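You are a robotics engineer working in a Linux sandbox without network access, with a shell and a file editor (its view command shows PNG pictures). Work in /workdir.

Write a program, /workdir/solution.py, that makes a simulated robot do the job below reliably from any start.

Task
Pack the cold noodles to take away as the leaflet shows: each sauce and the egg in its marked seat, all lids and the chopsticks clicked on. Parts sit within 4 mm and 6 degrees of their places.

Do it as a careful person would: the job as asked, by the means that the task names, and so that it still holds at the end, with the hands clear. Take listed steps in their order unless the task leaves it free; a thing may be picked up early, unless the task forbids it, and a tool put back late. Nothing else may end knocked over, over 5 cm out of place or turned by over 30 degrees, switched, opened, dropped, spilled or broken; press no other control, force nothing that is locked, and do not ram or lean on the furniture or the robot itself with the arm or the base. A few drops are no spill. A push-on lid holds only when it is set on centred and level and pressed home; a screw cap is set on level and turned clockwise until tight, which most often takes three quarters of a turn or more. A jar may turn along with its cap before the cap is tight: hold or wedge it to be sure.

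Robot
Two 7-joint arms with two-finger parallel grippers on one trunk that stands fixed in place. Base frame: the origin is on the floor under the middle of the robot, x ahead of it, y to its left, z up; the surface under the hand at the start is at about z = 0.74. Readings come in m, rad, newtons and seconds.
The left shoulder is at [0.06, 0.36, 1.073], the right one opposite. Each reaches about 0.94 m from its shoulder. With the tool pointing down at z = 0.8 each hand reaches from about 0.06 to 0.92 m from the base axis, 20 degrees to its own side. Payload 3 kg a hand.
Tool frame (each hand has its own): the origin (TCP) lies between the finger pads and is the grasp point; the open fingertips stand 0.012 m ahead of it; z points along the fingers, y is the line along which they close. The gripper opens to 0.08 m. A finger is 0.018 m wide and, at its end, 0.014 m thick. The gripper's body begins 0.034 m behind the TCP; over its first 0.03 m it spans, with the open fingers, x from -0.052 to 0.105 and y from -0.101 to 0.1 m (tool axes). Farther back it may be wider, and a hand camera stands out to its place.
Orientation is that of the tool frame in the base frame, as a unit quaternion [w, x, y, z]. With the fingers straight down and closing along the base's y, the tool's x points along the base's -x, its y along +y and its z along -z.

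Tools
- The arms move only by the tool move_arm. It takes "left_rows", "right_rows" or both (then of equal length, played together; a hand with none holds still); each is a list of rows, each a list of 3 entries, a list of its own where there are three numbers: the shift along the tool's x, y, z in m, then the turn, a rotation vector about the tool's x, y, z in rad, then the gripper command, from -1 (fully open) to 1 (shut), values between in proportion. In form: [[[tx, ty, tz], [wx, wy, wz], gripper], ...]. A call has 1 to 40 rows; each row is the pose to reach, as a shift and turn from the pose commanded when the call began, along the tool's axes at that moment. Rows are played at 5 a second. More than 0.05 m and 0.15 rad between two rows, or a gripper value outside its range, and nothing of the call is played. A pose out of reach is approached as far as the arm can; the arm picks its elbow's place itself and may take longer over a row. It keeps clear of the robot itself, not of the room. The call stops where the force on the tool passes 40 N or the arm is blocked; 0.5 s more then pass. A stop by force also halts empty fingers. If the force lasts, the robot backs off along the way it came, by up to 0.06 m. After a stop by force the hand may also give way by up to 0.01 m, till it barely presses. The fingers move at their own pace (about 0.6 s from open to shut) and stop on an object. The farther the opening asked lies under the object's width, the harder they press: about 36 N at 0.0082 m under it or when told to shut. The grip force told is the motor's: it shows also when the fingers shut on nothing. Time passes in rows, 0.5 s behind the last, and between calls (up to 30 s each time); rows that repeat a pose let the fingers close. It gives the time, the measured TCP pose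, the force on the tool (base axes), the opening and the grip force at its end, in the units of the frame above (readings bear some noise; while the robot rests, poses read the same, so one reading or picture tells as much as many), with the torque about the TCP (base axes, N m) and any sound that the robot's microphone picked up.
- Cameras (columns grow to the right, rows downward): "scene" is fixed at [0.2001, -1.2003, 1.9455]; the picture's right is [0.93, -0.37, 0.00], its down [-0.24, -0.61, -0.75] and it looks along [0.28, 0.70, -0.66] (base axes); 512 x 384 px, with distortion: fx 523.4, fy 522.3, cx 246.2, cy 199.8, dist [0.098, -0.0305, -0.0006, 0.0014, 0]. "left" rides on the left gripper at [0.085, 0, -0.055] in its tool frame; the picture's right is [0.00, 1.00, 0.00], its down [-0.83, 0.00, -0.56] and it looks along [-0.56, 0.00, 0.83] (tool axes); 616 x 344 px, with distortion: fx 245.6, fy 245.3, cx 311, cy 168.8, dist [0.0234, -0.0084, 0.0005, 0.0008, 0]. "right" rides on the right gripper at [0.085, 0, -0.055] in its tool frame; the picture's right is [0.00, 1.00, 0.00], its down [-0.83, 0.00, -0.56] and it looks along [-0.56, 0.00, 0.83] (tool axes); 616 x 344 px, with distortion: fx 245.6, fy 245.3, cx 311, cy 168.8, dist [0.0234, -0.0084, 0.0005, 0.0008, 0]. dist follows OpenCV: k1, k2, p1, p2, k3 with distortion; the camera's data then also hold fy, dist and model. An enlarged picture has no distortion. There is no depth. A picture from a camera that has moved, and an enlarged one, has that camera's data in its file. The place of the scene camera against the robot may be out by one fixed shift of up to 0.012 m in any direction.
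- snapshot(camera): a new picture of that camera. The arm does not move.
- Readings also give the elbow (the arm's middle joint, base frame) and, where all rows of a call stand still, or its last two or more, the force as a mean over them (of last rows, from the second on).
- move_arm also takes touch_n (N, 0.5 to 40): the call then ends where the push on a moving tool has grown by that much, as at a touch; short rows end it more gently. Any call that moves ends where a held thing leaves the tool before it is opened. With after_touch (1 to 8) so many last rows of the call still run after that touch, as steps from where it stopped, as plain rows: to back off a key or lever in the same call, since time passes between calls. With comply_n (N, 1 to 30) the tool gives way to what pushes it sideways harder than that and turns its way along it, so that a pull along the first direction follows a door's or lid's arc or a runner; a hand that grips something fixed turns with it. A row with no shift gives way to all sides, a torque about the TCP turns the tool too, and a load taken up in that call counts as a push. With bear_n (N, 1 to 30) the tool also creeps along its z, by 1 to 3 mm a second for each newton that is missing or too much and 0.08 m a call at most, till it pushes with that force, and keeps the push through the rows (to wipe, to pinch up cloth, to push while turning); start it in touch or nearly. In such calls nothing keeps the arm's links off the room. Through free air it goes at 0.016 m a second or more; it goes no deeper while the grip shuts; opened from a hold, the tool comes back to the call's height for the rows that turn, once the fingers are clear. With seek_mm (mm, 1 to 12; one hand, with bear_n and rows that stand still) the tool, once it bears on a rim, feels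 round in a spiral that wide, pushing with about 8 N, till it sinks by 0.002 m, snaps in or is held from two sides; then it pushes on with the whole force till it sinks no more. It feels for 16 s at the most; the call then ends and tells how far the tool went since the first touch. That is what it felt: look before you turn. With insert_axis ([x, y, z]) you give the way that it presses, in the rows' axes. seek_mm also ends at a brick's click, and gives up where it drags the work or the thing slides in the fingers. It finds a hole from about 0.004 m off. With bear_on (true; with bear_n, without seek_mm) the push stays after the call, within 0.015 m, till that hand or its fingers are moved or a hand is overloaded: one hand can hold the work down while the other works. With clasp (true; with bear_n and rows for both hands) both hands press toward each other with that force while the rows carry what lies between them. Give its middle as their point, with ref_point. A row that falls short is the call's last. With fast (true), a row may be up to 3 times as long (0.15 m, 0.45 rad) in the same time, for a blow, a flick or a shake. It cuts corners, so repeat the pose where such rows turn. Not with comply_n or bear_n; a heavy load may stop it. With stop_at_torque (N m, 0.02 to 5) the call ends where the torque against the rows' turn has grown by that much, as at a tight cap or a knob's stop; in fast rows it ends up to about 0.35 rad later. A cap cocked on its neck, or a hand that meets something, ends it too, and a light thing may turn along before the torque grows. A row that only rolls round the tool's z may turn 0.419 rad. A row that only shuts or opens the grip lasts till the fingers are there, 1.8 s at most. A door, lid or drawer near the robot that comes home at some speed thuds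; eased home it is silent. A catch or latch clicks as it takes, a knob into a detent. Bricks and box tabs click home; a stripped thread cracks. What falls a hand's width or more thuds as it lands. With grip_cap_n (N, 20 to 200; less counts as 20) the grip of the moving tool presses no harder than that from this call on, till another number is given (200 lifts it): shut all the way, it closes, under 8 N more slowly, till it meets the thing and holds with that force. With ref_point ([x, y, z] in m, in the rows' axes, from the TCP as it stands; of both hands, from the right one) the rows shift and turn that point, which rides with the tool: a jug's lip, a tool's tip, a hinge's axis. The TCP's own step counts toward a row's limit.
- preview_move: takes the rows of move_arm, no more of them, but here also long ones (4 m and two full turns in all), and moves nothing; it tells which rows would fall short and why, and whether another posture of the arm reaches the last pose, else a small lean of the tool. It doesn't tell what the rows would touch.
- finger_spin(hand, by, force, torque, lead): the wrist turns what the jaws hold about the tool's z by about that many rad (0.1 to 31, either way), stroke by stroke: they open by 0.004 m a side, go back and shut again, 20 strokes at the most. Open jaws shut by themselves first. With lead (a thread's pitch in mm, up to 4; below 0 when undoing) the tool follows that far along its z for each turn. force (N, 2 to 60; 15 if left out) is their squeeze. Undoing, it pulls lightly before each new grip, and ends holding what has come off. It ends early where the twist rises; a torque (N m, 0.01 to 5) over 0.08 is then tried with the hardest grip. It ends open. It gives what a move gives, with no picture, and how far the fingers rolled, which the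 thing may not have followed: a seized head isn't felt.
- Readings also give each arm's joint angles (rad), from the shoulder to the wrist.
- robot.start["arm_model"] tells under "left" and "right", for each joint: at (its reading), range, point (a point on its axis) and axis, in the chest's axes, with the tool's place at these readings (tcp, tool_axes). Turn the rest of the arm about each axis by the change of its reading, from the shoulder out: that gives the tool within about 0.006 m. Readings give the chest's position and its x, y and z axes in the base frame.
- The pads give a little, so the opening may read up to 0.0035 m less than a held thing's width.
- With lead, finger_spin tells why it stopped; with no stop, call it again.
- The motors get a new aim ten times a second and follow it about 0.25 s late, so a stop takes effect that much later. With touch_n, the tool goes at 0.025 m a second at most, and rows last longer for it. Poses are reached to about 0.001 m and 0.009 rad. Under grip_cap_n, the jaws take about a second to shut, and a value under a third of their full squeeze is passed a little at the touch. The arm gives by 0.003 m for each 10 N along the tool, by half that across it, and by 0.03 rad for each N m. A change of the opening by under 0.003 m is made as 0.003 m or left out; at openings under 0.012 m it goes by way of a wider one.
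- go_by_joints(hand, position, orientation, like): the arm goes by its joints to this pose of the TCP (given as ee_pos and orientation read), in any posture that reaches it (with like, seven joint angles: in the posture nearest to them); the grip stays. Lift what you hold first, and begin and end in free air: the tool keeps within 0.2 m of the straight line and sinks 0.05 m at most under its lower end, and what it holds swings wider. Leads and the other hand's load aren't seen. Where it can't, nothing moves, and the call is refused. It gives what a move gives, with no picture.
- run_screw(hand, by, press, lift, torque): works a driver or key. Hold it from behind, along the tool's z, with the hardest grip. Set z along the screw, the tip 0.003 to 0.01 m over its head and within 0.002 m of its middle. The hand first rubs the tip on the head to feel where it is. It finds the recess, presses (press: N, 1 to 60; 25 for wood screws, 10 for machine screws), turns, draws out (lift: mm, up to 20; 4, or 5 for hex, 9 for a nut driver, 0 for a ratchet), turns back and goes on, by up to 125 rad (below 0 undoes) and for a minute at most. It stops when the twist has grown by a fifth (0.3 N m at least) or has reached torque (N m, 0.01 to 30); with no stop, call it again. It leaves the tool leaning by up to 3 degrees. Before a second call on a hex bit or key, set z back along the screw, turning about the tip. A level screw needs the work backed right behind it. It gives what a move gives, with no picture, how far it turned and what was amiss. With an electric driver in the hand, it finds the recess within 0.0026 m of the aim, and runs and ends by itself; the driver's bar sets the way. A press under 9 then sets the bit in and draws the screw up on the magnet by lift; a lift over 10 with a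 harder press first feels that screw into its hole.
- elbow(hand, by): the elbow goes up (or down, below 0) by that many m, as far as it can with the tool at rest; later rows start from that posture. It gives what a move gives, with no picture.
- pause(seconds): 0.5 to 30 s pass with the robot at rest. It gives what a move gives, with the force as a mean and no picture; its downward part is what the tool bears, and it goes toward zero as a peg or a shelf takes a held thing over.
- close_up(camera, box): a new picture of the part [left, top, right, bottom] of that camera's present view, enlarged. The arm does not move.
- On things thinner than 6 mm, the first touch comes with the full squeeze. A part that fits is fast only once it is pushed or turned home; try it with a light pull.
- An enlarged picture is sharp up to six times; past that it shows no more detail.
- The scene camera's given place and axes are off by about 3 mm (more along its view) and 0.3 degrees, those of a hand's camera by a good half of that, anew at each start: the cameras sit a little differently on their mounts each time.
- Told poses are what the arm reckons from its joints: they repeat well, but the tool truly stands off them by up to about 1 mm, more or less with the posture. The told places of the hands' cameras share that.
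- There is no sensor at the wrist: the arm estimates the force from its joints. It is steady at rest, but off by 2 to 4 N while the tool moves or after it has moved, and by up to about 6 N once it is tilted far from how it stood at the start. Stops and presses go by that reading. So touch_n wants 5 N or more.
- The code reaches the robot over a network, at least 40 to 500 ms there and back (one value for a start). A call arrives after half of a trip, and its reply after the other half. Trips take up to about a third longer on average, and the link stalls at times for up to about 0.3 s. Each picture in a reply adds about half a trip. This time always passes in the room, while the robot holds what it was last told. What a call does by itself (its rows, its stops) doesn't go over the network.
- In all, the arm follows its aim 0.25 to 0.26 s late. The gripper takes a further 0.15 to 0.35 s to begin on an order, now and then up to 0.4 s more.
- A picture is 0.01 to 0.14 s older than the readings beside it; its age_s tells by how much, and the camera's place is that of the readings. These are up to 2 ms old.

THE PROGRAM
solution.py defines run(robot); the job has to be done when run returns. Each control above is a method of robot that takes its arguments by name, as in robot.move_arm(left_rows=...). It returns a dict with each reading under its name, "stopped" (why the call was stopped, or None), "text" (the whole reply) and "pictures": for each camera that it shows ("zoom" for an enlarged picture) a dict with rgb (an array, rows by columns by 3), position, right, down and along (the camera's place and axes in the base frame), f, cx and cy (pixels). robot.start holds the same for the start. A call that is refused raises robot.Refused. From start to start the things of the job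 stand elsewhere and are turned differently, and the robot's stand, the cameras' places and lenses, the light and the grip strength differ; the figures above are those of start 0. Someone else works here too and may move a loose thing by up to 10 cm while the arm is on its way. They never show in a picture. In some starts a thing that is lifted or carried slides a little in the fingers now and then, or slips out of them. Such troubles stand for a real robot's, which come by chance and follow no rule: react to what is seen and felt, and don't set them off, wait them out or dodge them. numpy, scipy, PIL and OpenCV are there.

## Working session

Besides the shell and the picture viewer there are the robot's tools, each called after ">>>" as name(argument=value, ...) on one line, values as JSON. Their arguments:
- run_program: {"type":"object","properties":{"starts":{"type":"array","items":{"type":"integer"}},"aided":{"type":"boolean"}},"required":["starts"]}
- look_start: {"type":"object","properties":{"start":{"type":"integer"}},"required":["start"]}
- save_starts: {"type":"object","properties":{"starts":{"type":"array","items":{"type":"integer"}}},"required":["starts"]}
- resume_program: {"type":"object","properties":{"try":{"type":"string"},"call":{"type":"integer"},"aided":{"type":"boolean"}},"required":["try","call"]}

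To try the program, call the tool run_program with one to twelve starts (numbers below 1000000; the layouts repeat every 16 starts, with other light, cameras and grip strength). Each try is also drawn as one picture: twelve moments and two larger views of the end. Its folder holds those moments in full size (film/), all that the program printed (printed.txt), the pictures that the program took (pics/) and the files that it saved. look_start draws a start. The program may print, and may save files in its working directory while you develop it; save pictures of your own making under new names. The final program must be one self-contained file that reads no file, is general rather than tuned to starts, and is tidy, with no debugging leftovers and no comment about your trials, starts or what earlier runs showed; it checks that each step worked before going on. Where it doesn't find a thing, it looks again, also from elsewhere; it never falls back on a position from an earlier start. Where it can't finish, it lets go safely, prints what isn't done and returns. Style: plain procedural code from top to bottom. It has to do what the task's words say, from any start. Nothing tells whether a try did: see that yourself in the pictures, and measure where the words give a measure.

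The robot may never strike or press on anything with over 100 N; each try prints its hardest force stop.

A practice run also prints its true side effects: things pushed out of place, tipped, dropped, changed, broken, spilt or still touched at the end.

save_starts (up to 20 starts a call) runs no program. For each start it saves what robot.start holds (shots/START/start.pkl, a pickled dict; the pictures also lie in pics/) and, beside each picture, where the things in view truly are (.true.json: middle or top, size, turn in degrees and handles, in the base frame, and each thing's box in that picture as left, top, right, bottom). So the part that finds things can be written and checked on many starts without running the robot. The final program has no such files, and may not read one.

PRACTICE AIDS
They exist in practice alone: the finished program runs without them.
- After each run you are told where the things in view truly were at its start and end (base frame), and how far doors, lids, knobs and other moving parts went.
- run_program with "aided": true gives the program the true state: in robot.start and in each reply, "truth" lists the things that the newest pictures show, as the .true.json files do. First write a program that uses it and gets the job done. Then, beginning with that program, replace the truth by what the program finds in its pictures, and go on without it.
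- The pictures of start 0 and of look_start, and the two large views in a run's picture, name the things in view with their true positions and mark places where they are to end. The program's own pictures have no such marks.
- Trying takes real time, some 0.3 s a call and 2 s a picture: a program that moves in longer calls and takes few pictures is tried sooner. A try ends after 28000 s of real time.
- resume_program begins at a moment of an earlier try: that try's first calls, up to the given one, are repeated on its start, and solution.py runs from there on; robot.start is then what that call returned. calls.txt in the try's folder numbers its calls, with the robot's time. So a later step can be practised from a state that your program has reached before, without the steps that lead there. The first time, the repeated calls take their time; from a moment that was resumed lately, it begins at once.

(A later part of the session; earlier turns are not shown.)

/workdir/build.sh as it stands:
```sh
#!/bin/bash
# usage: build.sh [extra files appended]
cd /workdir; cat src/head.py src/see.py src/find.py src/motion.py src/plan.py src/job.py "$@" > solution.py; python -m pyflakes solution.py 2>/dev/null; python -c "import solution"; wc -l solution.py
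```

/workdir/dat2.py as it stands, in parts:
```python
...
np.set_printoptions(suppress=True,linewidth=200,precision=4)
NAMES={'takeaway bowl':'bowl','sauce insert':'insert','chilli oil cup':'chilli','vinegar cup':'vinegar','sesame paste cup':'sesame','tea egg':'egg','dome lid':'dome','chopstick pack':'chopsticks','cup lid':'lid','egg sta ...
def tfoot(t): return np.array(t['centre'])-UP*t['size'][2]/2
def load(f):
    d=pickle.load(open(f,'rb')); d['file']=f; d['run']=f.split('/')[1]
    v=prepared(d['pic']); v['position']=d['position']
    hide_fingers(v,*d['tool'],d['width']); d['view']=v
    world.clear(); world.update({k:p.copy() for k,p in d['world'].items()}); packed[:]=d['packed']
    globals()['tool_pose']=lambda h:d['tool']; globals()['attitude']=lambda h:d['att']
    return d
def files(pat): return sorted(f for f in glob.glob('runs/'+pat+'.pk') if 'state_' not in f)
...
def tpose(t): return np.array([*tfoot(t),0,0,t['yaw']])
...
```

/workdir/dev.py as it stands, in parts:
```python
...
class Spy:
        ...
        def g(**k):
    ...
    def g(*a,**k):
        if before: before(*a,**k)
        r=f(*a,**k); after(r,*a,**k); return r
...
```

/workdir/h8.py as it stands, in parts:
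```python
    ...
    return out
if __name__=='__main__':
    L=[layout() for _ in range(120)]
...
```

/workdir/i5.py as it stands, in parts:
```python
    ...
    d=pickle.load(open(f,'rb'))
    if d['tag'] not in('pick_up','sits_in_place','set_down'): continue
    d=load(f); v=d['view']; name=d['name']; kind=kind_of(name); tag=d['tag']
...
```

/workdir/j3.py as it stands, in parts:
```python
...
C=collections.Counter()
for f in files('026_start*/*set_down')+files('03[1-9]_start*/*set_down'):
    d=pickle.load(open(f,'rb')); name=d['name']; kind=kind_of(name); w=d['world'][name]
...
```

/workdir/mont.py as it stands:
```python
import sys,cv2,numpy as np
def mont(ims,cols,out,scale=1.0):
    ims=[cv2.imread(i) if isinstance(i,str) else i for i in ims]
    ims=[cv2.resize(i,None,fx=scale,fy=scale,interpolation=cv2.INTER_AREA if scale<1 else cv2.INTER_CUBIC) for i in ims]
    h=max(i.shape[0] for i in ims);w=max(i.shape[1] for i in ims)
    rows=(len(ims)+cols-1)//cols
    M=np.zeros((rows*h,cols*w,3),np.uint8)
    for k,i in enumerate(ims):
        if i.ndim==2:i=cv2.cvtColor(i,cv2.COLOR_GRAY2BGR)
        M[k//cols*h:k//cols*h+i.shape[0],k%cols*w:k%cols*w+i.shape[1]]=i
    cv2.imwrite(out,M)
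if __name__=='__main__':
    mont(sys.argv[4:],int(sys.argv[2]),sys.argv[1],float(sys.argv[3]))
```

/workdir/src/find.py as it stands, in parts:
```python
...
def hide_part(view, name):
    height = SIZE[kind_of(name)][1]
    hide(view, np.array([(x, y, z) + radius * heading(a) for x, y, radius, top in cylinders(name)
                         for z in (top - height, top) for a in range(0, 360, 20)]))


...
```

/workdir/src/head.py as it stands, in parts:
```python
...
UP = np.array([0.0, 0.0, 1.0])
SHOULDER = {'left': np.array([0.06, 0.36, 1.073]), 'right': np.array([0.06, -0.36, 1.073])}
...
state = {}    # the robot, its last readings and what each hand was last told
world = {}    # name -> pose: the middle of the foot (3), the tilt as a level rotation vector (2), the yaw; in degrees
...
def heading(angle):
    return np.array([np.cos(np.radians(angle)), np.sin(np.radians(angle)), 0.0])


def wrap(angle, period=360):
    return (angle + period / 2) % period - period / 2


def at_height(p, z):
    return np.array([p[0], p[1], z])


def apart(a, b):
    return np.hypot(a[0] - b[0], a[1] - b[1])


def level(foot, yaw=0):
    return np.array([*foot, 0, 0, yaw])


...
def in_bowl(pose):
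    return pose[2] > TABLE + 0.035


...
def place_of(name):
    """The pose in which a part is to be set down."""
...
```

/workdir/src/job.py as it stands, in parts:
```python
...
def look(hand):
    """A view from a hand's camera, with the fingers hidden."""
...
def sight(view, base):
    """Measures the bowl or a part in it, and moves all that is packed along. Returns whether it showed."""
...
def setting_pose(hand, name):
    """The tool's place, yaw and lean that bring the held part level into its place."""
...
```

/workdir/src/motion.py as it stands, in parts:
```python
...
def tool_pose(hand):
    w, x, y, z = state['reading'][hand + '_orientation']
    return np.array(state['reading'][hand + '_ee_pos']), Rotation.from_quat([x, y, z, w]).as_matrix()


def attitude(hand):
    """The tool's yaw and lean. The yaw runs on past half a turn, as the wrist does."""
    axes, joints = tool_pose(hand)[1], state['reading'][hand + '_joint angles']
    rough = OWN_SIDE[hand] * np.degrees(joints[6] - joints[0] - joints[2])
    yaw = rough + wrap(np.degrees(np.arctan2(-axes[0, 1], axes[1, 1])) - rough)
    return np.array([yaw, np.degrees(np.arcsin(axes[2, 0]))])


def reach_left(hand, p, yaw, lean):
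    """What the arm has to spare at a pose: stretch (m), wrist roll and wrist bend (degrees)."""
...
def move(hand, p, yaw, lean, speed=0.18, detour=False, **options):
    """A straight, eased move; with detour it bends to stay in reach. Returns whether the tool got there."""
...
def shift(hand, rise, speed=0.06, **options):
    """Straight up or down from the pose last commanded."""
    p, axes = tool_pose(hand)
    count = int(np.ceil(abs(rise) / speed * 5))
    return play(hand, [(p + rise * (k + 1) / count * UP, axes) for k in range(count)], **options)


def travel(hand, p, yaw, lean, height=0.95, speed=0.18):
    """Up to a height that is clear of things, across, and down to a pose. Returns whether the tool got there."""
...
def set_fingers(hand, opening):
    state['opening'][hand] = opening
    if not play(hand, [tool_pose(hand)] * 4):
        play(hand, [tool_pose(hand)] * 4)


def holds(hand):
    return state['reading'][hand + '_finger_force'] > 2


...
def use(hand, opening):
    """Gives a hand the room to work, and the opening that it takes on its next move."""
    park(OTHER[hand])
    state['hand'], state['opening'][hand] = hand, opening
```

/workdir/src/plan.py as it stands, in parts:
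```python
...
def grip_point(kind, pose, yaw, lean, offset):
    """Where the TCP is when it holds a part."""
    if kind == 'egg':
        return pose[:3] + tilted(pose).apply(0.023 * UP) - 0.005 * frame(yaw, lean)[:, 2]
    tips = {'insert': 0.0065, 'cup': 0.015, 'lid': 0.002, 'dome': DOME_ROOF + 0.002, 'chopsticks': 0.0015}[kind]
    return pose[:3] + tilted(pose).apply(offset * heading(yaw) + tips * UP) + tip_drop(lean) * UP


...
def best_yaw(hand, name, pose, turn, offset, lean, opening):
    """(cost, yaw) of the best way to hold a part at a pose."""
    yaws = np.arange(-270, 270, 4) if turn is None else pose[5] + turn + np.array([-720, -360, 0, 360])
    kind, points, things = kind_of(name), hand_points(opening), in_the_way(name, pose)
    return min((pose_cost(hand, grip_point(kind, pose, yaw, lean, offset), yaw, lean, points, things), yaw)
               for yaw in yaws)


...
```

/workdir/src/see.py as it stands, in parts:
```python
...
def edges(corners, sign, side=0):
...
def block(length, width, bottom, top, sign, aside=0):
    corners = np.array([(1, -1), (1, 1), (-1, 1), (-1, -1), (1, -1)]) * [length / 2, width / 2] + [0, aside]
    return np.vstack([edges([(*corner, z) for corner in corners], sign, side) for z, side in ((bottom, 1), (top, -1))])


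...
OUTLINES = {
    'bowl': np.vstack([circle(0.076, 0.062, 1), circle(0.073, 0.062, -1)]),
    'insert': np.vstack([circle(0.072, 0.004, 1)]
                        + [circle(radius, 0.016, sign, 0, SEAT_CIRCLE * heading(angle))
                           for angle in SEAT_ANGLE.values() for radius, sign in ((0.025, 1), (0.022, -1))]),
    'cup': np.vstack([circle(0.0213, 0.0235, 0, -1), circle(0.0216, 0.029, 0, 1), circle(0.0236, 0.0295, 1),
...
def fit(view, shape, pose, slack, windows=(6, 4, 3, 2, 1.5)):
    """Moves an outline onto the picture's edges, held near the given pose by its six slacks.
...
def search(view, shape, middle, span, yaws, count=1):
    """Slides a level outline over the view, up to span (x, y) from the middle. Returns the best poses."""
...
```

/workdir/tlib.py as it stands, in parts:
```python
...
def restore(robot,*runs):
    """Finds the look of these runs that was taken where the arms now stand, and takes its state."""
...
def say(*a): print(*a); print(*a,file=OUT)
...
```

>>> resume_program(try="031_start33", call=225, aided=true)

```text
start 33: the program ran to its end; ended at 473 s after 29 calls; force stops 0; side effects: none; picture: runs/032_start33/film.png
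truly, at the start (base frame, m): takeaway bowl middle [0.76, 0.061, 0.771], turned -107.0 degrees; sauce insert middle [0.643, 0.253, 0.748], turned -93.0 degrees; chilli oil cup middle [0.774, -0.184, 0.755], turned -73.0 degrees; vinegar cup middle [0.769, -0.27, 0.755], turned -105.0 degrees; sesame paste cup middle [0.727, -0.083, 0.755], turned -84.0 degrees; tea egg middle [0.813, -0.099, 0.771], turned -75.0 degrees; cup lid middle [0.58, -0.092, 0.744], turned -100.0 degrees; cup lid middle [0.604, -0.172, 0.744], turned -88.0 degrees; cup lid middle [0.688, -0.263, 0.744], turned -66.0 degrees; dome lid middle [0.835, 0.276, 0.775], turned -79.0 degrees; chopstick pack middle [0.585, 0.065, 0.757], turned -81.0 degrees; chopstick rest middle [0.585, 0.06, 0.746], turned -81.0 degrees; egg stand middle [0.813, -0.099, 0.747], turned -75.0 degrees
truly, at the end (base frame, m): takeaway bowl middle [0.761, 0.061, 0.771], turned -107.0 degrees; sauce insert middle [0.762, 0.061, 0.8], turned -91.0 degrees; chilli oil cup middle [0.792, 0.09, 0.811], turned 39.0 degrees; vinegar cup middle [0.791, 0.031, 0.811], turned 14.0 degrees; sesame paste cup middle [0.732, 0.09, 0.811], turned -103.0 degrees; tea egg middle [0.731, 0.031, 0.823], turned 4.0 degrees; cup lid middle [0.792, 0.09, 0.824], turned -124.0 degrees; cup lid middle [0.791, 0.031, 0.826], turned 139.0 degrees; cup lid middle [0.732, 0.09, 0.824], turned -26.0 degrees; dome lid middle [0.761, 0.061, 0.832], turned -91.0 degrees; chopstick pack middle [0.761, 0.06, 0.86], turned -91.0 degrees; egg stand middle [0.813, -0.099, 0.747], turned -75.0 degrees; leaflet middle [1.083, 0.16, 0.873], turned -81.0 degrees
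dom [0.761, 0.061, 0.832] y-91 t0 cho [0.761, 0.06, 0.866] y-91 t1 [0.761  0.0604 0.9302]
[0.7612 0.0605 0.886 ] [0.4, -0.9, 1.4] None None cho [0.761, 0.06, 0.866] y-91 t1
[0.7611 0.0606 0.8839] [0.4, 0.0, 2.0] None None cho [0.761, 0.06, 0.866] y-91 t1
[0.7613 0.0605 0.8828] [-0.3, 0.1, 3.2] None None cho [0.761, 0.06, 0.865] y-91 t0
[0.7613 0.0605 0.8825] [-1.5, 0.5, 6.8] None None cho [0.761, 0.06, 0.865] y-91 t0
[0.7612 0.0604 0.8819] [-2.0, 0.8, 8.2] None None cho [0.761, 0.06, 0.865] y-91 t0
[0.7611 0.0603 0.8774] [0.0, -0.2, 6.0] None None cho [0.761, 0.06, 0.86] y-91 t0
[0.7615 0.0603 0.8773] [0.4, -0.1, 7.9] None None cho [0.762, 0.06, 0.86] y-91 t0
[0.7615 0.0603 0.8772] [1.1, -0.3, 10.9] None None cho [0.762, 0.06, 0.86] y-91 t0
[0.7615 0.0603 0.8771] [0.5, 0.0, 13.6] None None cho [0.762, 0.06, 0.86] y-91 t0
[0.7616 0.0603 0.877 ] [-0.7, 0.6, 16.9] None None cho [0.762, 0.059, 0.86] y-91 t0
[0.7618 0.0601 0.877 ] [-2.4, -0.3, 20.0] None None cho [0.762, 0.059, 0.86] y-91 t0
snap dom [0.761, 0.061, 0.832] y-91 t0 cho [0.761, 0.06, 0.86] y-91 t0
packed 0 t=471 cpu=0 | ins1.0 chi0.3 vin0.3 ses1.5 lid0.0 lid0.0 lid0.0 egg1.1 dom0.0 cho1.0 |
```

```bash
cd /workdir && cat > j5.py <<'E'
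exec(open('dat2.py').read())
import collections
D=[]
for f in files('026_start*/*')+files('031_start*/*'):
    d=pickle.load(open(f,'rb'))
    if d['name']!='chopsticks' or d['tag']=='survey': continue
    t=[t for t in d['truth'] if t['name']=='chopstick pack']
    if t and t[0]['tilt']<3 and apart(t[0]['centre'],d['world']['chopsticks'])<.02: D.append((load(f),t[0]))
def model(w=.019,L=.189,rw=.065,rep=1,sg=0,top=.0095,bot=.001):
    b=block(L,w,bot,top,0); ends=b[np.abs(b[:,3])<.5]
    cross=np.vstack([edges([(x,-.009*np.sign(x),.0098),(x,.009*np.sign(x),.0098)],sg) for x in (-rw,rw)])
    return np.vstack([b]+[ends]*(rep-1)+[cross]*rep)
def loc(v,guess,zs,tilt):
    yaws=guess[5]+np.arange(-8,9,2)
    starts=[s for z in zs for s in [level(at_height(guess,z),guess[5]),*search(v,'chopsticks',at_height(guess,z),(.012,.012),yaws,3)]]
    return max((fit(v,'chopsticks',s,(.003,.003,tilt[0],tilt[1],tilt[1],10)) for s in starts),key=lambda r:r[0])
def ev(label,tilt=(0,0),show=0,**k):
    OUTLINES['chopsticks']=model(**k); R=collections.defaultdict(list)
    for d,t in D:
        v=d['view']; g=d['world']['chopsticks']; T=tpose(t)
        if d['tag']=='set_down':
            if abs(g[2]-T[2])>.002: continue
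            s,p=fit(v,'chopsticks',g,(.002,.002,tilt[0],tilt[1],tilt[1],2))
        else: s,p=loc(v,g,(.855,.861) if in_bowl(g) else (.74,.752),tilt)
        h=heading(d['att'][0]) if d['tag']!='sits_in_place' else heading(T[5]); n=np.cross(UP,h)
        e=[(p[:3]-T[:3])@h*1000,(p[:3]-T[:3])@n*1000,(p[2]-T[2])*1000,wrap(p[5]-T[5],180),s]
        R[d['tag'][:3]+str(int(in_bowl(g)))].append(e)
        if show and max(map(abs,e[:3]))>show: print('   ',d['file'],np.round(e,1),d['att'].round(),T[2])
    print(label)
    for k,e in sorted(R.items()): e=np.array(e); print('  ',k,len(e),'mean',e.mean(0).round(1),'sd',e.std(0).round(1),'max',np.abs(e).max(0).round(1))
if __name__=='__main__':
    ev('fixed z'); ev('rep3 sign',rep=3,sg=1,show=2); ev('w.0185',rep=3,sg=1,w=.0185); ev('tilt',(.0003,.5),rep=3,sg=1)
E
python j5.py
```

```text
fixed z
   pic0 46 mean [-0.8 -0.1  0.  -0.1  0.7] sd [0.6 0.6 0.  0.5 0.1] max [2.3 1.8 0.  1.1 0.9]
   pic1 19 mean [-1.   0.8  1.3 -0.   0.6] sd [3.6 4.3 2.  0.3 0.1] max [12.3 19.1  7.   0.7  0.9]
   set1 21 mean [-0.4 -0.  -0.1 -0.   0.7] sd [0.8 0.5 0.6 0.4 0.1] max [2.2 1.1 1.1 1.2 0.9]
   sit1 15 mean [-0.3  0.3 -0.1 -0.   0.8] sd [1.  1.3 0.9 0.3 0.1] max [2.5 2.5 1.  0.5 0.9]
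    runs/026_start20/066_pick_up.pk [-0.9  4.7  1.  -2.4  0.4] [88. 20.] 0.854
    runs/026_start24/079_sits_in_place.pk [-0.8 -2.4  1.   0.2  0.5] [24.  0.] 0.854
    runs/026_start28/042_pick_up.pk [-2.1 -0.4  1.   0.1  0.5] [102.  25.] 0.854
    runs/031_start36/044_pick_up.pk [-2.1  0.7  0.   0.3  0.6] [95. 20.] 0.752
    runs/031_start36/045_set_down.pk [-2.2  0.7  1.   0.   0.6] [90. 20.] 0.899
    runs/031_start42/041_sits_in_place.pk [0.8 2.4 1.  0.4 0.5] [-180.   -0.] 0.854
    runs/031_start45/042_pick_up.pk [-2.4 -0.5  1.  -0.1  0.6] [90. 20.] 0.854
    runs/031_start45/043_pick_up.pk [-2.8 -0.6  1.   0.   0.5] [90. 20.] 0.854
    runs/031_start45/045_pick_up.pk [-7.6 -0.7  7.  -0.1  0.5] [90. 20.] 0.854
    runs/031_start45/046_pick_up.pk [ 2.4 -0.6  7.  -0.1  0.5] [90. 20.] 0.854
    runs/031_start45/048_pick_up.pk [-2.3 -0.4  1.  -0.3  0.6] [90. 20.] 0.854
    runs/031_start45/049_pick_up.pk [-2.8 -0.9  1.   0.4  0.6] [89. 20.] 0.854
rep3 sign
   pic0 46 mean [-0.8 -0.   0.  -0.1  0.7] sd [0.5 0.6 0.  0.5 0.1] max [2.1 1.3 0.  1.1 0.9]
   pic1 19 mean [-1.5  0.   1.3 -0.1  0.6] sd [1.8 1.2 2.  0.6 0.1] max [7.6 4.7 7.  2.4 0.9]
   set1 21 mean [-0.4 -0.  -0.1 -0.   0.8] sd [0.8 0.5 0.6 0.4 0.1] max [2.2 1.1 1.1 1.2 0.9]
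   sit1 15 mean [-0.1  0.3 -0.1  0.   0.7] sd [0.8 1.3 0.9 0.3 0.2] max [1.3 2.4 1.  0.5 0.9]
w.0185
   pic0 46 mean [-0.8 -0.   0.  -0.1  0.7] sd [0.5 0.8 0.  0.3 0.1] max [2.1 1.5 0.  0.7 0.8]
   pic1 19 mean [-2.1  0.3  1.6 -0.2  0.6] sd [2.1 1.2 2.4 0.5 0.1] max [7.6 4.8 7.  2.1 0.9]
   set1 21 mean [-0.4  0.  -0.1 -0.   0.7] sd [0.8 0.5 0.6 0.4 0.1] max [2.2 1.  1.1 0.7 0.9]
   sit1 15 mean [ 0.1  0.3 -0.1  0.   0.7] sd [0.7 1.3 0.9 0.3 0.1] max [1.3 2.4 1.  0.6 0.9]
tilt
   pic0 46 mean [-0.6 -0.  -0.  -0.1  0.8] sd [0.5 0.6 0.1 0.5 0.1] max [1.6 1.5 0.3 1.  0.9]
   pic1 19 mean [-1.4 -0.1  0.9 -0.1  0.7] sd [1.4 1.2 1.5 0.6 0.1] max [6.2 4.7 7.  2.3 0.9]
   set1 21 mean [-0.4 -0.  -0.1 -0.   0.8] sd [0.9 0.5 0.6 0.4 0.1] max [2.3 1.1 1.1 1.3 1. ]
   sit1 15 mean [-0.1  0.3 -0.1  0.   0.7] sd [1.1 1.3 0.8 0.3 0.2] max [2.5 2.5 1.2 0.5 1. ]
```

```bash
cd /workdir && cat > j6.py <<'E'
exec(open('dat2.py').read())
f=files('031_start35/*survey')[-1]; d=load(f)
world.update(pickle.load(open(sorted(glob.glob('runs/031_start35/state_*'))[-1],'rb'))['world'])
print(world['egg'],place_of('egg'))
name='egg'
for hand in SHOULDER:
    for lean in range(-30,66,5):
        a=best_yaw(hand,name,world[name],None,0,lean,.058); b=best_yaw(hand,name,place_of(name),None,0,lean,.048)
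        best=max((reach_left(hand,grip_point('egg',world[name],y,lean,0),y,lean)[0],y) for y in range(-180,180,4))
        print(hand,lean,'take',np.round(a,1),'put',np.round(b,1),'best stretch',np.round(best,3))
E
python j6.py; cat > j7.py <<'E'
import json,glob
for s in range(16):
    for f in glob.glob('shots/%d/pics/*scene*.true.json'%s)[:1]:
        T=json.load(open(f)); T=T if isinstance(T,list) else T.get('things',T)
        print(s,[(t['name'][:9],t['centre'][:2]) for t in T if t['name'] in('tea egg','takeaway bowl','dome lid')])
E
python j7.py
```

```text
[ 0.9082 -0.0967  0.7444  0.      0.      0.    ] [0.7639 0.0111 0.796  0.     0.     0.    ]
left -30 take [  inf -270.] put [ 1.9 42. ] best stretch [ -0.079 -28.   ]
left -25 take [  inf -270.] put [ 1.8 42. ] best stretch [ -0.089 -28.   ]
left -20 take [  inf -270.] put [ 1.7 42. ] best stretch [ -0.1 -28. ]
left -15 take [  inf -270.] put [ 1.5 42. ] best stretch [ -0.113 -28.   ]
left -10 take [  inf -270.] put [ 1.3 42. ] best stretch [ -0.128 -28.   ]
left -5 take [  inf -270.] put [  1. -46.] best stretch [ -0.144 -28.   ]
left 0 take [  inf -270.] put [  0.8 -46. ] best stretch [ -0.161 176.   ]
left 5 take [  inf -270.] put [   1. -138.] best stretch [ -0.144 152.   ]
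left 10 take [  inf -270.] put [   1.2 -138. ] best stretch [ -0.128 152.   ]
left 15 take [  inf -270.] put [   1.4 -138. ] best stretch [ -0.113 152.   ]
left 20 take [  inf -270.] put [   1.6 -138. ] best stretch [ -0.1 152. ]
left 25 take [  inf -270.] put [   1.7 -138. ] best stretch [ -0.089 152.   ]
left 30 take [  inf -270.] put [   1.8 -138. ] best stretch [ -0.079 152.   ]
left 35 take [  inf -270.] put [   1.9 -138. ] best stretch [ -0.072 152.   ]
left 40 take [  inf -270.] put [   1.9 -138. ] best stretch [ -0.066 152.   ]
left 45 take [  inf -270.] put [   1.9 -138. ] best stretch [ -0.063 152.   ]
left 50 take [  inf -270.] put [   1.8 -138. ] best stretch [ -0.062 152.   ]
left 55 take [  inf -270.] put [   1.7 -138. ] best stretch [ -0.063 152.   ]
left 60 take [  inf -270.] put [   1.5 -138. ] best stretch [ -0.065 128.   ]
left 65 take [  inf -270.] put [   1.4 -138. ] best stretch [ -0.065 176.   ]
right -30 take [  inf -270.] put [ 2.1 46. ] best stretch [-0.006 16.   ]
right -25 take [  inf -270.] put [ 1.8 42. ] best stretch [-0.015 16.   ]
right -20 take [  inf -270.] put [ 1.6 42. ] best stretch [-0.026 16.   ]
right -15 take [  inf -270.] put [ 1.4 42. ] best stretch [-0.039 16.   ]
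right -10 take [  inf -270.] put [ 1.3 42. ] best stretch [-0.053 16.   ]
right -5 take [  inf -270.] put [ 1. 42.] best stretch [-0.069 16.   ]
right 0 take [  inf -270.] put [  1.1 134. ] best stretch [ -0.086 164.   ]
right 5 take [  inf -270.] put [  1.1 222. ] best stretch [  -0.069 -164.   ]
right 10 take [  inf -270.] put [  1.3 222. ] best stretch [  -0.053 -164.   ]
right 15 take [  inf -270.] put [  1.6 222. ] best stretch [  -0.039 -164.   ]
right 20 take [  inf -270.] put [  1.9 222. ] best stretch [  -0.026 -164.   ]
right 25 take [  inf -270.] put [  2.4 222. ] best stretch [  -0.015 -164.   ]
right 30 take [  inf -270.] put [  3.1 134. ] best stretch [  -0.006 -164.   ]
right 35 take [  inf -270.] put [   3.1 -130. ] best stretch [   0.001 -164.   ]
right 40 take [  inf -270.] put [  inf -270.] best stretch [   0.006 -164.   ]
right 45 take [   1.9 -138. ] put [  inf -270.] best stretch [   0.008 -152.   ]
right 50 take [   1.2 -134. ] put [  inf -270.] best stretch [   0.01 -164.  ]
right 55 take [   1.1 -130. ] put [  inf -270.] best stretch [   0.01 -180.  ]
right 60 take [  inf -270.] put [  inf -270.] best stretch [  0.009 176.   ]
right 65 take [  inf -270.] put [  inf -270.] best stretch [   0.009 -140.   ]
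0 [('takeaway ', [0.752, 0.051]), ('tea egg', [0.804, -0.086]), ('dome lid', [0.872, 0.302])]
1 [('takeaway ', [0.76, 0.061]), ('tea egg', [0.813, -0.099]), ('dome lid', [0.835, 0.276])]
2 [('takeaway ', [0.789, 0.053]), ('tea egg', [0.813, -0.168]), ('dome lid', [0.834, 0.289])]
3 [('takeaway ', [0.793, 0.04]), ('tea egg', [0.909, -0.097]), ('dome lid', [0.868, 0.246])]
4 [('takeaway ', [0.79, 0.034]), ('tea egg', [0.806, -0.167]), ('dome lid', [0.831, 0.317])]
5 [('takeaway ', [0.742, 0.063]), ('tea egg', [0.794, -0.091]), ('dome lid', [0.831, 0.269])]
6 [('takeaway ', [0.732, 0.04]), ('tea egg', [0.863, -0.125]), ('dome lid', [0.829, 0.271])]
7 [('takeaway ', [0.786, 0.043]), ('tea egg', [0.863, -0.132]), ('dome lid', [0.826, 0.248])]
8 [('takeaway ', [0.761, 0.045]), ('tea egg', [0.815, -0.126]), ('dome lid', [0.864, 0.294])]
9 [('takeaway ', [0.775, 0.078]), ('tea egg', [0.801, -0.087]), ('dome lid', [0.841, 0.3])]
10 [('takeaway ', [0.778, 0.06]), ('tea egg', [0.8, -0.143]), ('dome lid', [0.871, 0.297])]
11 [('takeaway ', [0.759, 0.061]), ('tea egg', [0.798, -0.101]), ('dome lid', [0.83, 0.287])]
12 [('takeaway ', [0.778, 0.085]), ('tea egg', [0.804, -0.168]), ('dome lid', [0.847, 0.282])]
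13 [('takeaway ', [0.787, 0.034]), ('tea egg', [0.811, -0.109]), ('dome lid', [0.827, 0.229])]
14 [('takeaway ', [0.742, 0.052]), ('tea egg', [0.804, -0.098]), ('dome lid', [0.839, 0.275])]
15 [('takeaway ', [0.774, 0.056]), ('tea egg', [0.819, -0.147]), ('dome lid', [0.827, 0.279])]
```

```bash
cd /workdir && grep -n -A9 "=== PACK egg" runs/031_start37/log.txt | grep -E "grasp|look|pick_up egg" | cut -c1-150; grep -n "set_down" runs/031_start37/log.txt | tail -6; cat > tx.py <<'E'
def _test(robot):
    h=restore(robot,'031_start37'); name='egg'
    view=look(h); hide_part(view,name); sight(view,'insert')
    p0,yaw,lean0=setting_pose(h,name); H=tool_pose(h)[0][2]; goal=place_of(name); say(yaw,lean0,goal)
    def egg():
        return [t for t in robot.snapshot(camera=h)['truth'] if t['name']=='tea egg'][0]
    move(h,at_height(p0,H),yaw,lean0,0.1); move(h,p0+0.02*UP,yaw,lean0,0.06)
    for d in (5,10,15,20,30):
        lean=lean0+d
        move(h,p0+0.012*UP,yaw,lean,0.06); move(h,p0-0.001*UP,yaw,lean,0.02,touch_n=7); a=egg()
        state['held']=None; set_fingers(h,0.048); robot.pause(seconds=2); b=egg()
        say(d,'held',a['centre'],a['tilt'],'free',b['centre'],b['tilt'])
        move(h,p0,yaw,lean0+b['tilt'],0.02); set_fingers(h,0.037)
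        move(h,p0+0.012*UP,yaw,lean0,0.03); say('  again',egg()['tilt'],holds(h))
E
./build.sh dev.py tlib.py tx.py
```

```text
183- grasp egg {'cost': 1.1, 'hand': 'right', 'take': [138, 5], 'put': [222, 5], 'offset': 0, 'wide': 0.06}
184- look 30 pick_up right call 167 t 280.0
187- look 31 pick_up right call 169 t 281.6
191-  pick_up egg True call 171
192: look 32 set_down right call 174 t 291.8
197:  set_down egg True call 179
211: look 36 set_down left call 192 t 321.7
217:  set_down dome True call 197
237: look 39 set_down right call 220 t 371.3
242:  set_down chopsticks True call 225
1043 solution.py
```

>>> resume_program(try="031_start37", call=174, aided=true)

```text
start 37: the program ran to its end; ended at 366 s after 56 calls; force stops 0; side effects: togo egg is still touched; picture: runs/033_start37/film.png
truly, at the start (base frame, m): takeaway bowl middle [0.742, 0.063, 0.771], turned -112.0 degrees; sauce insert middle [0.644, 0.274, 0.748], turned -93.0 degrees; chilli oil cup middle [0.69, -0.185, 0.755], turned -88.0 degrees; vinegar cup middle [0.738, -0.295, 0.755], turned -102.0 degrees; sesame paste cup middle [0.712, -0.099, 0.755], turned -94.0 degrees; tea egg middle [0.794, -0.091, 0.771], turned -74.0 degrees; cup lid middle [0.575, -0.09, 0.744], turned -94.0 degrees; cup lid middle [0.598, -0.183, 0.744], turned -97.0 degrees; cup lid middle [0.611, -0.272, 0.744], turned -58.0 degrees; dome lid middle [0.831, 0.269, 0.775], turned -91.0 degrees; chopstick pack middle [0.601, 0.055, 0.757], turned -90.0 degrees; chopstick rest middle [0.601, 0.05, 0.746], turned -90.0 degrees; egg stand middle [0.794, -0.091, 0.747], turned -74.0 degrees
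truly, at the end (base frame, m): takeaway bowl middle [0.742, 0.063, 0.771], turned -112.0 degrees; sauce insert middle [0.742, 0.063, 0.8], turned -91.0 degrees; chilli oil cup middle [0.773, 0.092, 0.811], turned -32.0 degrees; vinegar cup middle [0.77, 0.033, 0.811], turned 33.0 degrees; sesame paste cup middle [0.713, 0.095, 0.811], turned -116.0 degrees; tea egg middle [0.705, 0.029, 0.839], turned -3.0 degrees; cup lid middle [0.773, 0.092, 0.824], turned -116.0 degrees; cup lid middle [0.77, 0.033, 0.824], turned -85.0 degrees; cup lid middle [0.713, 0.095, 0.824], turned -4.0 degrees; dome lid middle [0.831, 0.269, 0.775], turned -91.0 degrees; chopstick pack middle [0.601, 0.055, 0.757], turned -90.0 degrees; chopstick rest middle [0.601, 0.05, 0.746], turned -90.0 degrees; egg stand middle [0.794, -0.091, 0.747], turned -74.0 degrees; leaflet middle [1.069, 0.058, 0.873], turned -100.0 degrees
restored /workdir/runs/031_start37/032_set_down.pk 0.0004
221.87415011956935 5.04451973357566 [ 0.7134  0.0349  0.796   0.      0.     84.1146]
5 held [0.712, 0.035, 0.823] 4 free [0.714, 0.036, 0.823] 0
  again 0 True
10 held [0.715, 0.036, 0.823] 10 free [0.716, 0.037, 0.823] 8
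  again 1 True
15 held [0.716, 0.037, 0.826] 15 free [0.71, 0.032, 0.818] 67
  again 8 True
20 held [0.706, 0.029, 0.823] 28 free [0.706, 0.029, 0.823] 28
  again 3 True
30 held [0.707, 0.029, 0.822] 30 free [0.706, 0.029, 0.822] 35
  again 2 True
packed 7 t=365 cpu=0 | ins0.0 chi0.8 vin1.2 ses1.8 lid0.0 lid0.0 lid0.0 !!egg8.3 dz16 t2 !!dom224.4 dz-57 !!cho314.2 dz-102 | reach@30
```

```bash
cd /workdir && grep -n -E "PACK egg|look" runs/031_start35/log.txt | tail -11 | head -4; cat > tx.py <<'E'
def _test(robot):
    h=restore(robot,'031_start35'); h='right'; use(h,0.058)
    def rep(tag,p,yaw,lean,ok):
        r=state['reading']; say(tag,yaw,lean,bool(ok),'off',((tool_pose(h)[0]-p)*1000).round(1),(attitude(h)-[yaw,lean]).round(1),'model',np.round(reach_left(h,p,yaw,lean),3),'q',np.round(r[h+'_joint angles'],2),'t',r['time'])
    for yaw,lean in ((-160,35),(-160,40),(-150,40),(-145,45)):
        p=grip_point('egg',world['egg'],yaw,lean,0)
        ok=travel(h,p+0.05*UP,yaw,lean); rep('over',p+.05*UP,yaw,lean,ok)
        ok=move(h,p,yaw,lean,0.05,touch_n=9); rep(' take',p,yaw,lean,ok)
        p=grip_point('egg',place_of('egg'),-135,lean,0); state['opening'][h]=.04
        ok=travel(h,p+0.055*UP+.055*heading(-135),-135,lean,.88,.12); rep(' aside',p+0.055*UP+.055*heading(-135),-135,lean,ok)
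        ok=move(h,p+0.055*UP,-135,lean,.1); ok=move(h,p+0.018*UP,-135,lean,.06); ok=move(h,p,-135,lean,0.02,touch_n=7); rep(' put',p,-135,lean,ok)
        shift(h,.045); state['opening'][h]=.058
E
./build.sh dev.py tlib.py tx.py
```

```text
159: look 29 pick_up right call 149 t 260.3
164: look 30 set_down right call 154 t 269.9
180:=== PACK egg call 168
184: look 31 survey right call 172 t 299.5
1041 solution.py
```

>>> resume_program(try="031_start35", call=172, aided=true)

```text
start 35: the program ran to its end; ended at 363 s after 41 calls; force stops 0; side effects: togo egg is still touched; picture: runs/034_start35/film.png
truly, at the start (base frame, m): takeaway bowl middle [0.793, 0.04, 0.771], turned -92.0 degrees; sauce insert middle [0.64, 0.279, 0.748], turned -98.0 degrees; chilli oil cup middle [0.827, -0.165, 0.755], turned -112.0 degrees; vinegar cup middle [0.702, -0.254, 0.755], turned -129.0 degrees; sesame paste cup middle [0.753, -0.135, 0.755], turned -82.0 degrees; tea egg middle [0.909, -0.097, 0.771], turned -91.0 degrees; cup lid middle [0.606, -0.084, 0.744], turned -96.0 degrees; cup lid middle [0.635, -0.175, 0.744], turned -80.0 degrees; cup lid middle [0.591, -0.286, 0.744], turned -75.0 degrees; dome lid middle [0.868, 0.246, 0.775], turned -120.0 degrees; chopstick pack middle [0.624, 0.056, 0.757], turned -84.0 degrees; chopstick rest middle [0.625, 0.051, 0.746], turned -84.0 degrees
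truly, at the end (base frame, m): takeaway bowl middle [0.793, 0.04, 0.771], turned -92.0 degrees; sauce insert middle [0.794, 0.041, 0.8], turned -91.0 degrees; chilli oil cup middle [0.824, 0.07, 0.811], turned -168.0 degrees; vinegar cup middle [0.824, 0.011, 0.811], turned 35.0 degrees; sesame paste cup middle [0.764, 0.072, 0.811], turned -18.0 degrees; tea egg middle [0.765, 0.014, 0.866], turned -83.0 degrees; cup lid middle [0.824, 0.07, 0.824], turned -111.0 degrees; cup lid middle [0.824, 0.011, 0.824], turned 175.0 degrees; cup lid middle [0.764, 0.073, 0.826], turned -15.0 degrees; dome lid middle [0.868, 0.246, 0.775], turned -120.0 degrees; chopstick pack middle [0.624, 0.056, 0.757], turned -84.0 degrees; chopstick rest middle [0.625, 0.051, 0.746], turned -84.0 degrees; egg stand middle [0.909, -0.097, 0.747], turned -91.0 degrees; leaflet middle [1.109, 0.151, 0.873], turned -91.0 degrees
restored /workdir/runs/031_start35/033_survey.pk 0.0004
over -160 35 False off [-51.9  11.3 151.5] [28.4 -6.9] model [  0.012 -51.376  22.798] q [ 0.88  1.25 -1.23  1.07  1.55  1.18  2.08] t 306.3
 take -160 35 False off [-51.1  11.  196.4] [28.  -6.2] model [  0.001 -51.766  26.026] q [ 0.89  1.27 -1.26  1.08  1.6   1.18  2.07] t 307.2
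 aside -135 35 True off [-0.1  0.3 -0.6] [ 0.2 -0.2] model [ 0.154 23.486 10.669] q [ 1.37  1.19 -1.18  1.71  1.86  0.89  1.83] t 310.6
 put -135 35 True off [0.4 0.1 0.4] [0.2 0.2] model [ 0.097 12.88  11.222] q [ 1.23  1.35 -1.1   1.42  1.89  0.83  1.92] t 315.2
over -160 40 False off [-118.1   88.4  129.8] [20.3 -3.8] model [  0.018 -47.966  14.054] q [ 1.16  1.06 -1.04  1.44  1.53  0.77  2.08] t 319.4
 take -160 40 False off [-112.5   83.5  171.1] [19.9 -3.3] model [  0.006 -47.892  15.259] q [ 1.14  1.08 -1.03  1.42  1.56  0.77  2.07] t 320.4
 aside -135 40 True off [ 0.2 -0.6 -0.3] [ 0.5 -0.2] model [ 0.161 60.181  0.   ] q [ 1.23  0.96 -0.92  1.72  1.82  0.68  1.64] t 323.0
 put -135 40 True off [ 0.5 -0.1  0.8] [-0.1  0.1] model [ 0.104 53.066  0.   ] q [ 1.11  1.17 -0.84  1.43  1.84  0.63  1.75] t 327.7
over -150 40 False off [-67.8  51.2 128.5] [7.1 0.3] model [  0.016 -20.016  17.937] q [ 1.    1.11 -0.98  1.3   1.58  0.74  2.07] t 331.8
 take -150 40 False off [-49.2  37.  130.2] [5.6 0.2] model [  0.004 -20.545  19.247] q [ 0.9   1.19 -0.9   1.2   1.59  0.68  2.07] t 334.7
 aside -135 40 True off [ 0.4 -0.8 -0.4] [ 0.1 -0.3] model [ 0.161 60.181  0.   ] q [ 1.16  0.9  -0.81  1.71  1.76  0.58  1.62] t 337.6
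 put -135 40 True off [-0.2 -0.3  0.9] [-0.1  0.1] model [ 0.104 53.066  0.   ] q [ 1.06  1.12 -0.76  1.43  1.78  0.57  1.73] t 342.3
over -145 45 True off [0.1 1.  0.5] [-0.2  0. ] model [ 0.019 10.948 16.457] q [ 0.63  1.44 -0.75  0.81  1.62  0.56  2.03] t 348.5
 take -145 45 True off [-0.5 -0.8  1. ] [ 0.2 -0. ] model [ 0.007  6.693 17.031] q [ 0.55  1.58 -0.73  0.61  1.6   0.52  2.08] t 351.3
 aside -135 45 True off [ 0.4 -1.   0.2] [ 0.2 -0.1] model [ 0.16  79.446  0.   ] q [ 1.    0.79 -0.59  1.71  1.85  0.46  1.41] t 356.6
 put -135 45 True off [-0.4  0.   1.5] [0.2 0.1] model [ 0.107 78.736  0.   ] q [ 0.93  1.03 -0.55  1.43  1.84  0.45  1.52] t 361.5
packed 7 t=363 cpu=0 | ins1.4 chi0.3 vin0.9 ses1.1 lid0.0 lid0.0 lid1.0 !!egg2.5 dz43 !!dom219.2 dz-57 y-29 !!cho309.3 dz-102 y36 | reach@2; reach@3; reach@11; reach@12; reach@20; reach@21; reach@29
```

```bash
cd /workdir && python - <<'E'
import pickle
s=pickle.load(open('shots/0/start.pkl','rb'))
for j in s['arm_model']['right']['joints'] if 'joints' in s['arm_model']['right'] else s['arm_model']['right']: print(j if not isinstance(j,dict) else j['range'])
E
cat > j8.py <<'E'
__name__='x'
exec(open('j5.py').read())
D=[(d,t) for d,t in D if not(d['tag']=='pick_up' and t['centre'][2]>.8)]
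def model(w=.019,L=.189,rw=.065,rep=3,sg=1,top=.0095,bot=.001,zc=.0098):
    b=block(L,w,bot,top,0); ends=b[np.abs(b[:,3])<.5]
    cross=np.vstack([edges([(x,-.009*np.sign(x),zc),(x,.009*np.sign(x),zc)],sg) for x in (-rw,rw)])
    return np.vstack([b]+[ends]*(rep-1)+[cross]*rep)
ev('zc .009',zc=.009,top=.009); ev('rw .0645',rw=.0643,L=.188); ev('cross only rep',zc=.009,top=.009,w=.0195)
E
python j8.py
```

```text
at
range
point
axis
slides
tcp
tool_axes
zc .009
   pic0 46 mean [-0.5 -0.   0.  -0.2  0.8] sd [0.5 0.6 0.  0.5 0.1] max [1.5 1.5 0.  1.3 0.9]
   set1 21 mean [ 0.2 -0.  -0.1 -0.1  0.7] sd [0.9 0.5 0.6 0.4 0.1] max [1.9 1.1 1.1 1.1 1. ]
   sit1 15 mean [-0.1  0.3 -0.1 -0.   0.7] sd [0.7 1.1 0.9 0.3 0.1] max [2.1 2.1 1.  0.6 0.9]
rw .0645
   pic0 46 mean [-0.3 -0.   0.  -0.1  0.8] sd [0.6 0.6 0.  0.5 0.1] max [1.6 1.3 0.  1.1 0.9]
   set1 21 mean [ 0.1 -0.1 -0.1 -0.1  0.7] sd [0.8 0.5 0.6 0.4 0.2] max [1.9 1.1 1.1 1.2 1. ]
   sit1 15 mean [-0.3  0.3 -0.1 -0.   0.7] sd [0.7 1.3 0.9 0.3 0.1] max [1.8 2.5 1.  0.5 0.9]
cross only rep
   pic0 46 mean [-0.5 -0.1  0.  -0.1  0.9] sd [0.5 0.6 0.  0.3 0. ] max [1.4 1.5 0.  0.7 1. ]
   set1 21 mean [ 0.2 -0.1 -0.1 -0.   0.7] sd [0.9 0.5 0.6 0.5 0.1] max [1.9 1.1 1.1 1.4 0.8]
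   sit1 15 mean [ 0.1  0.3 -0.1 -0.   0.7] sd [0.5 1.2 0.9 0.3 0.1] max [1.  2.4 1.  0.5 0.9]
```

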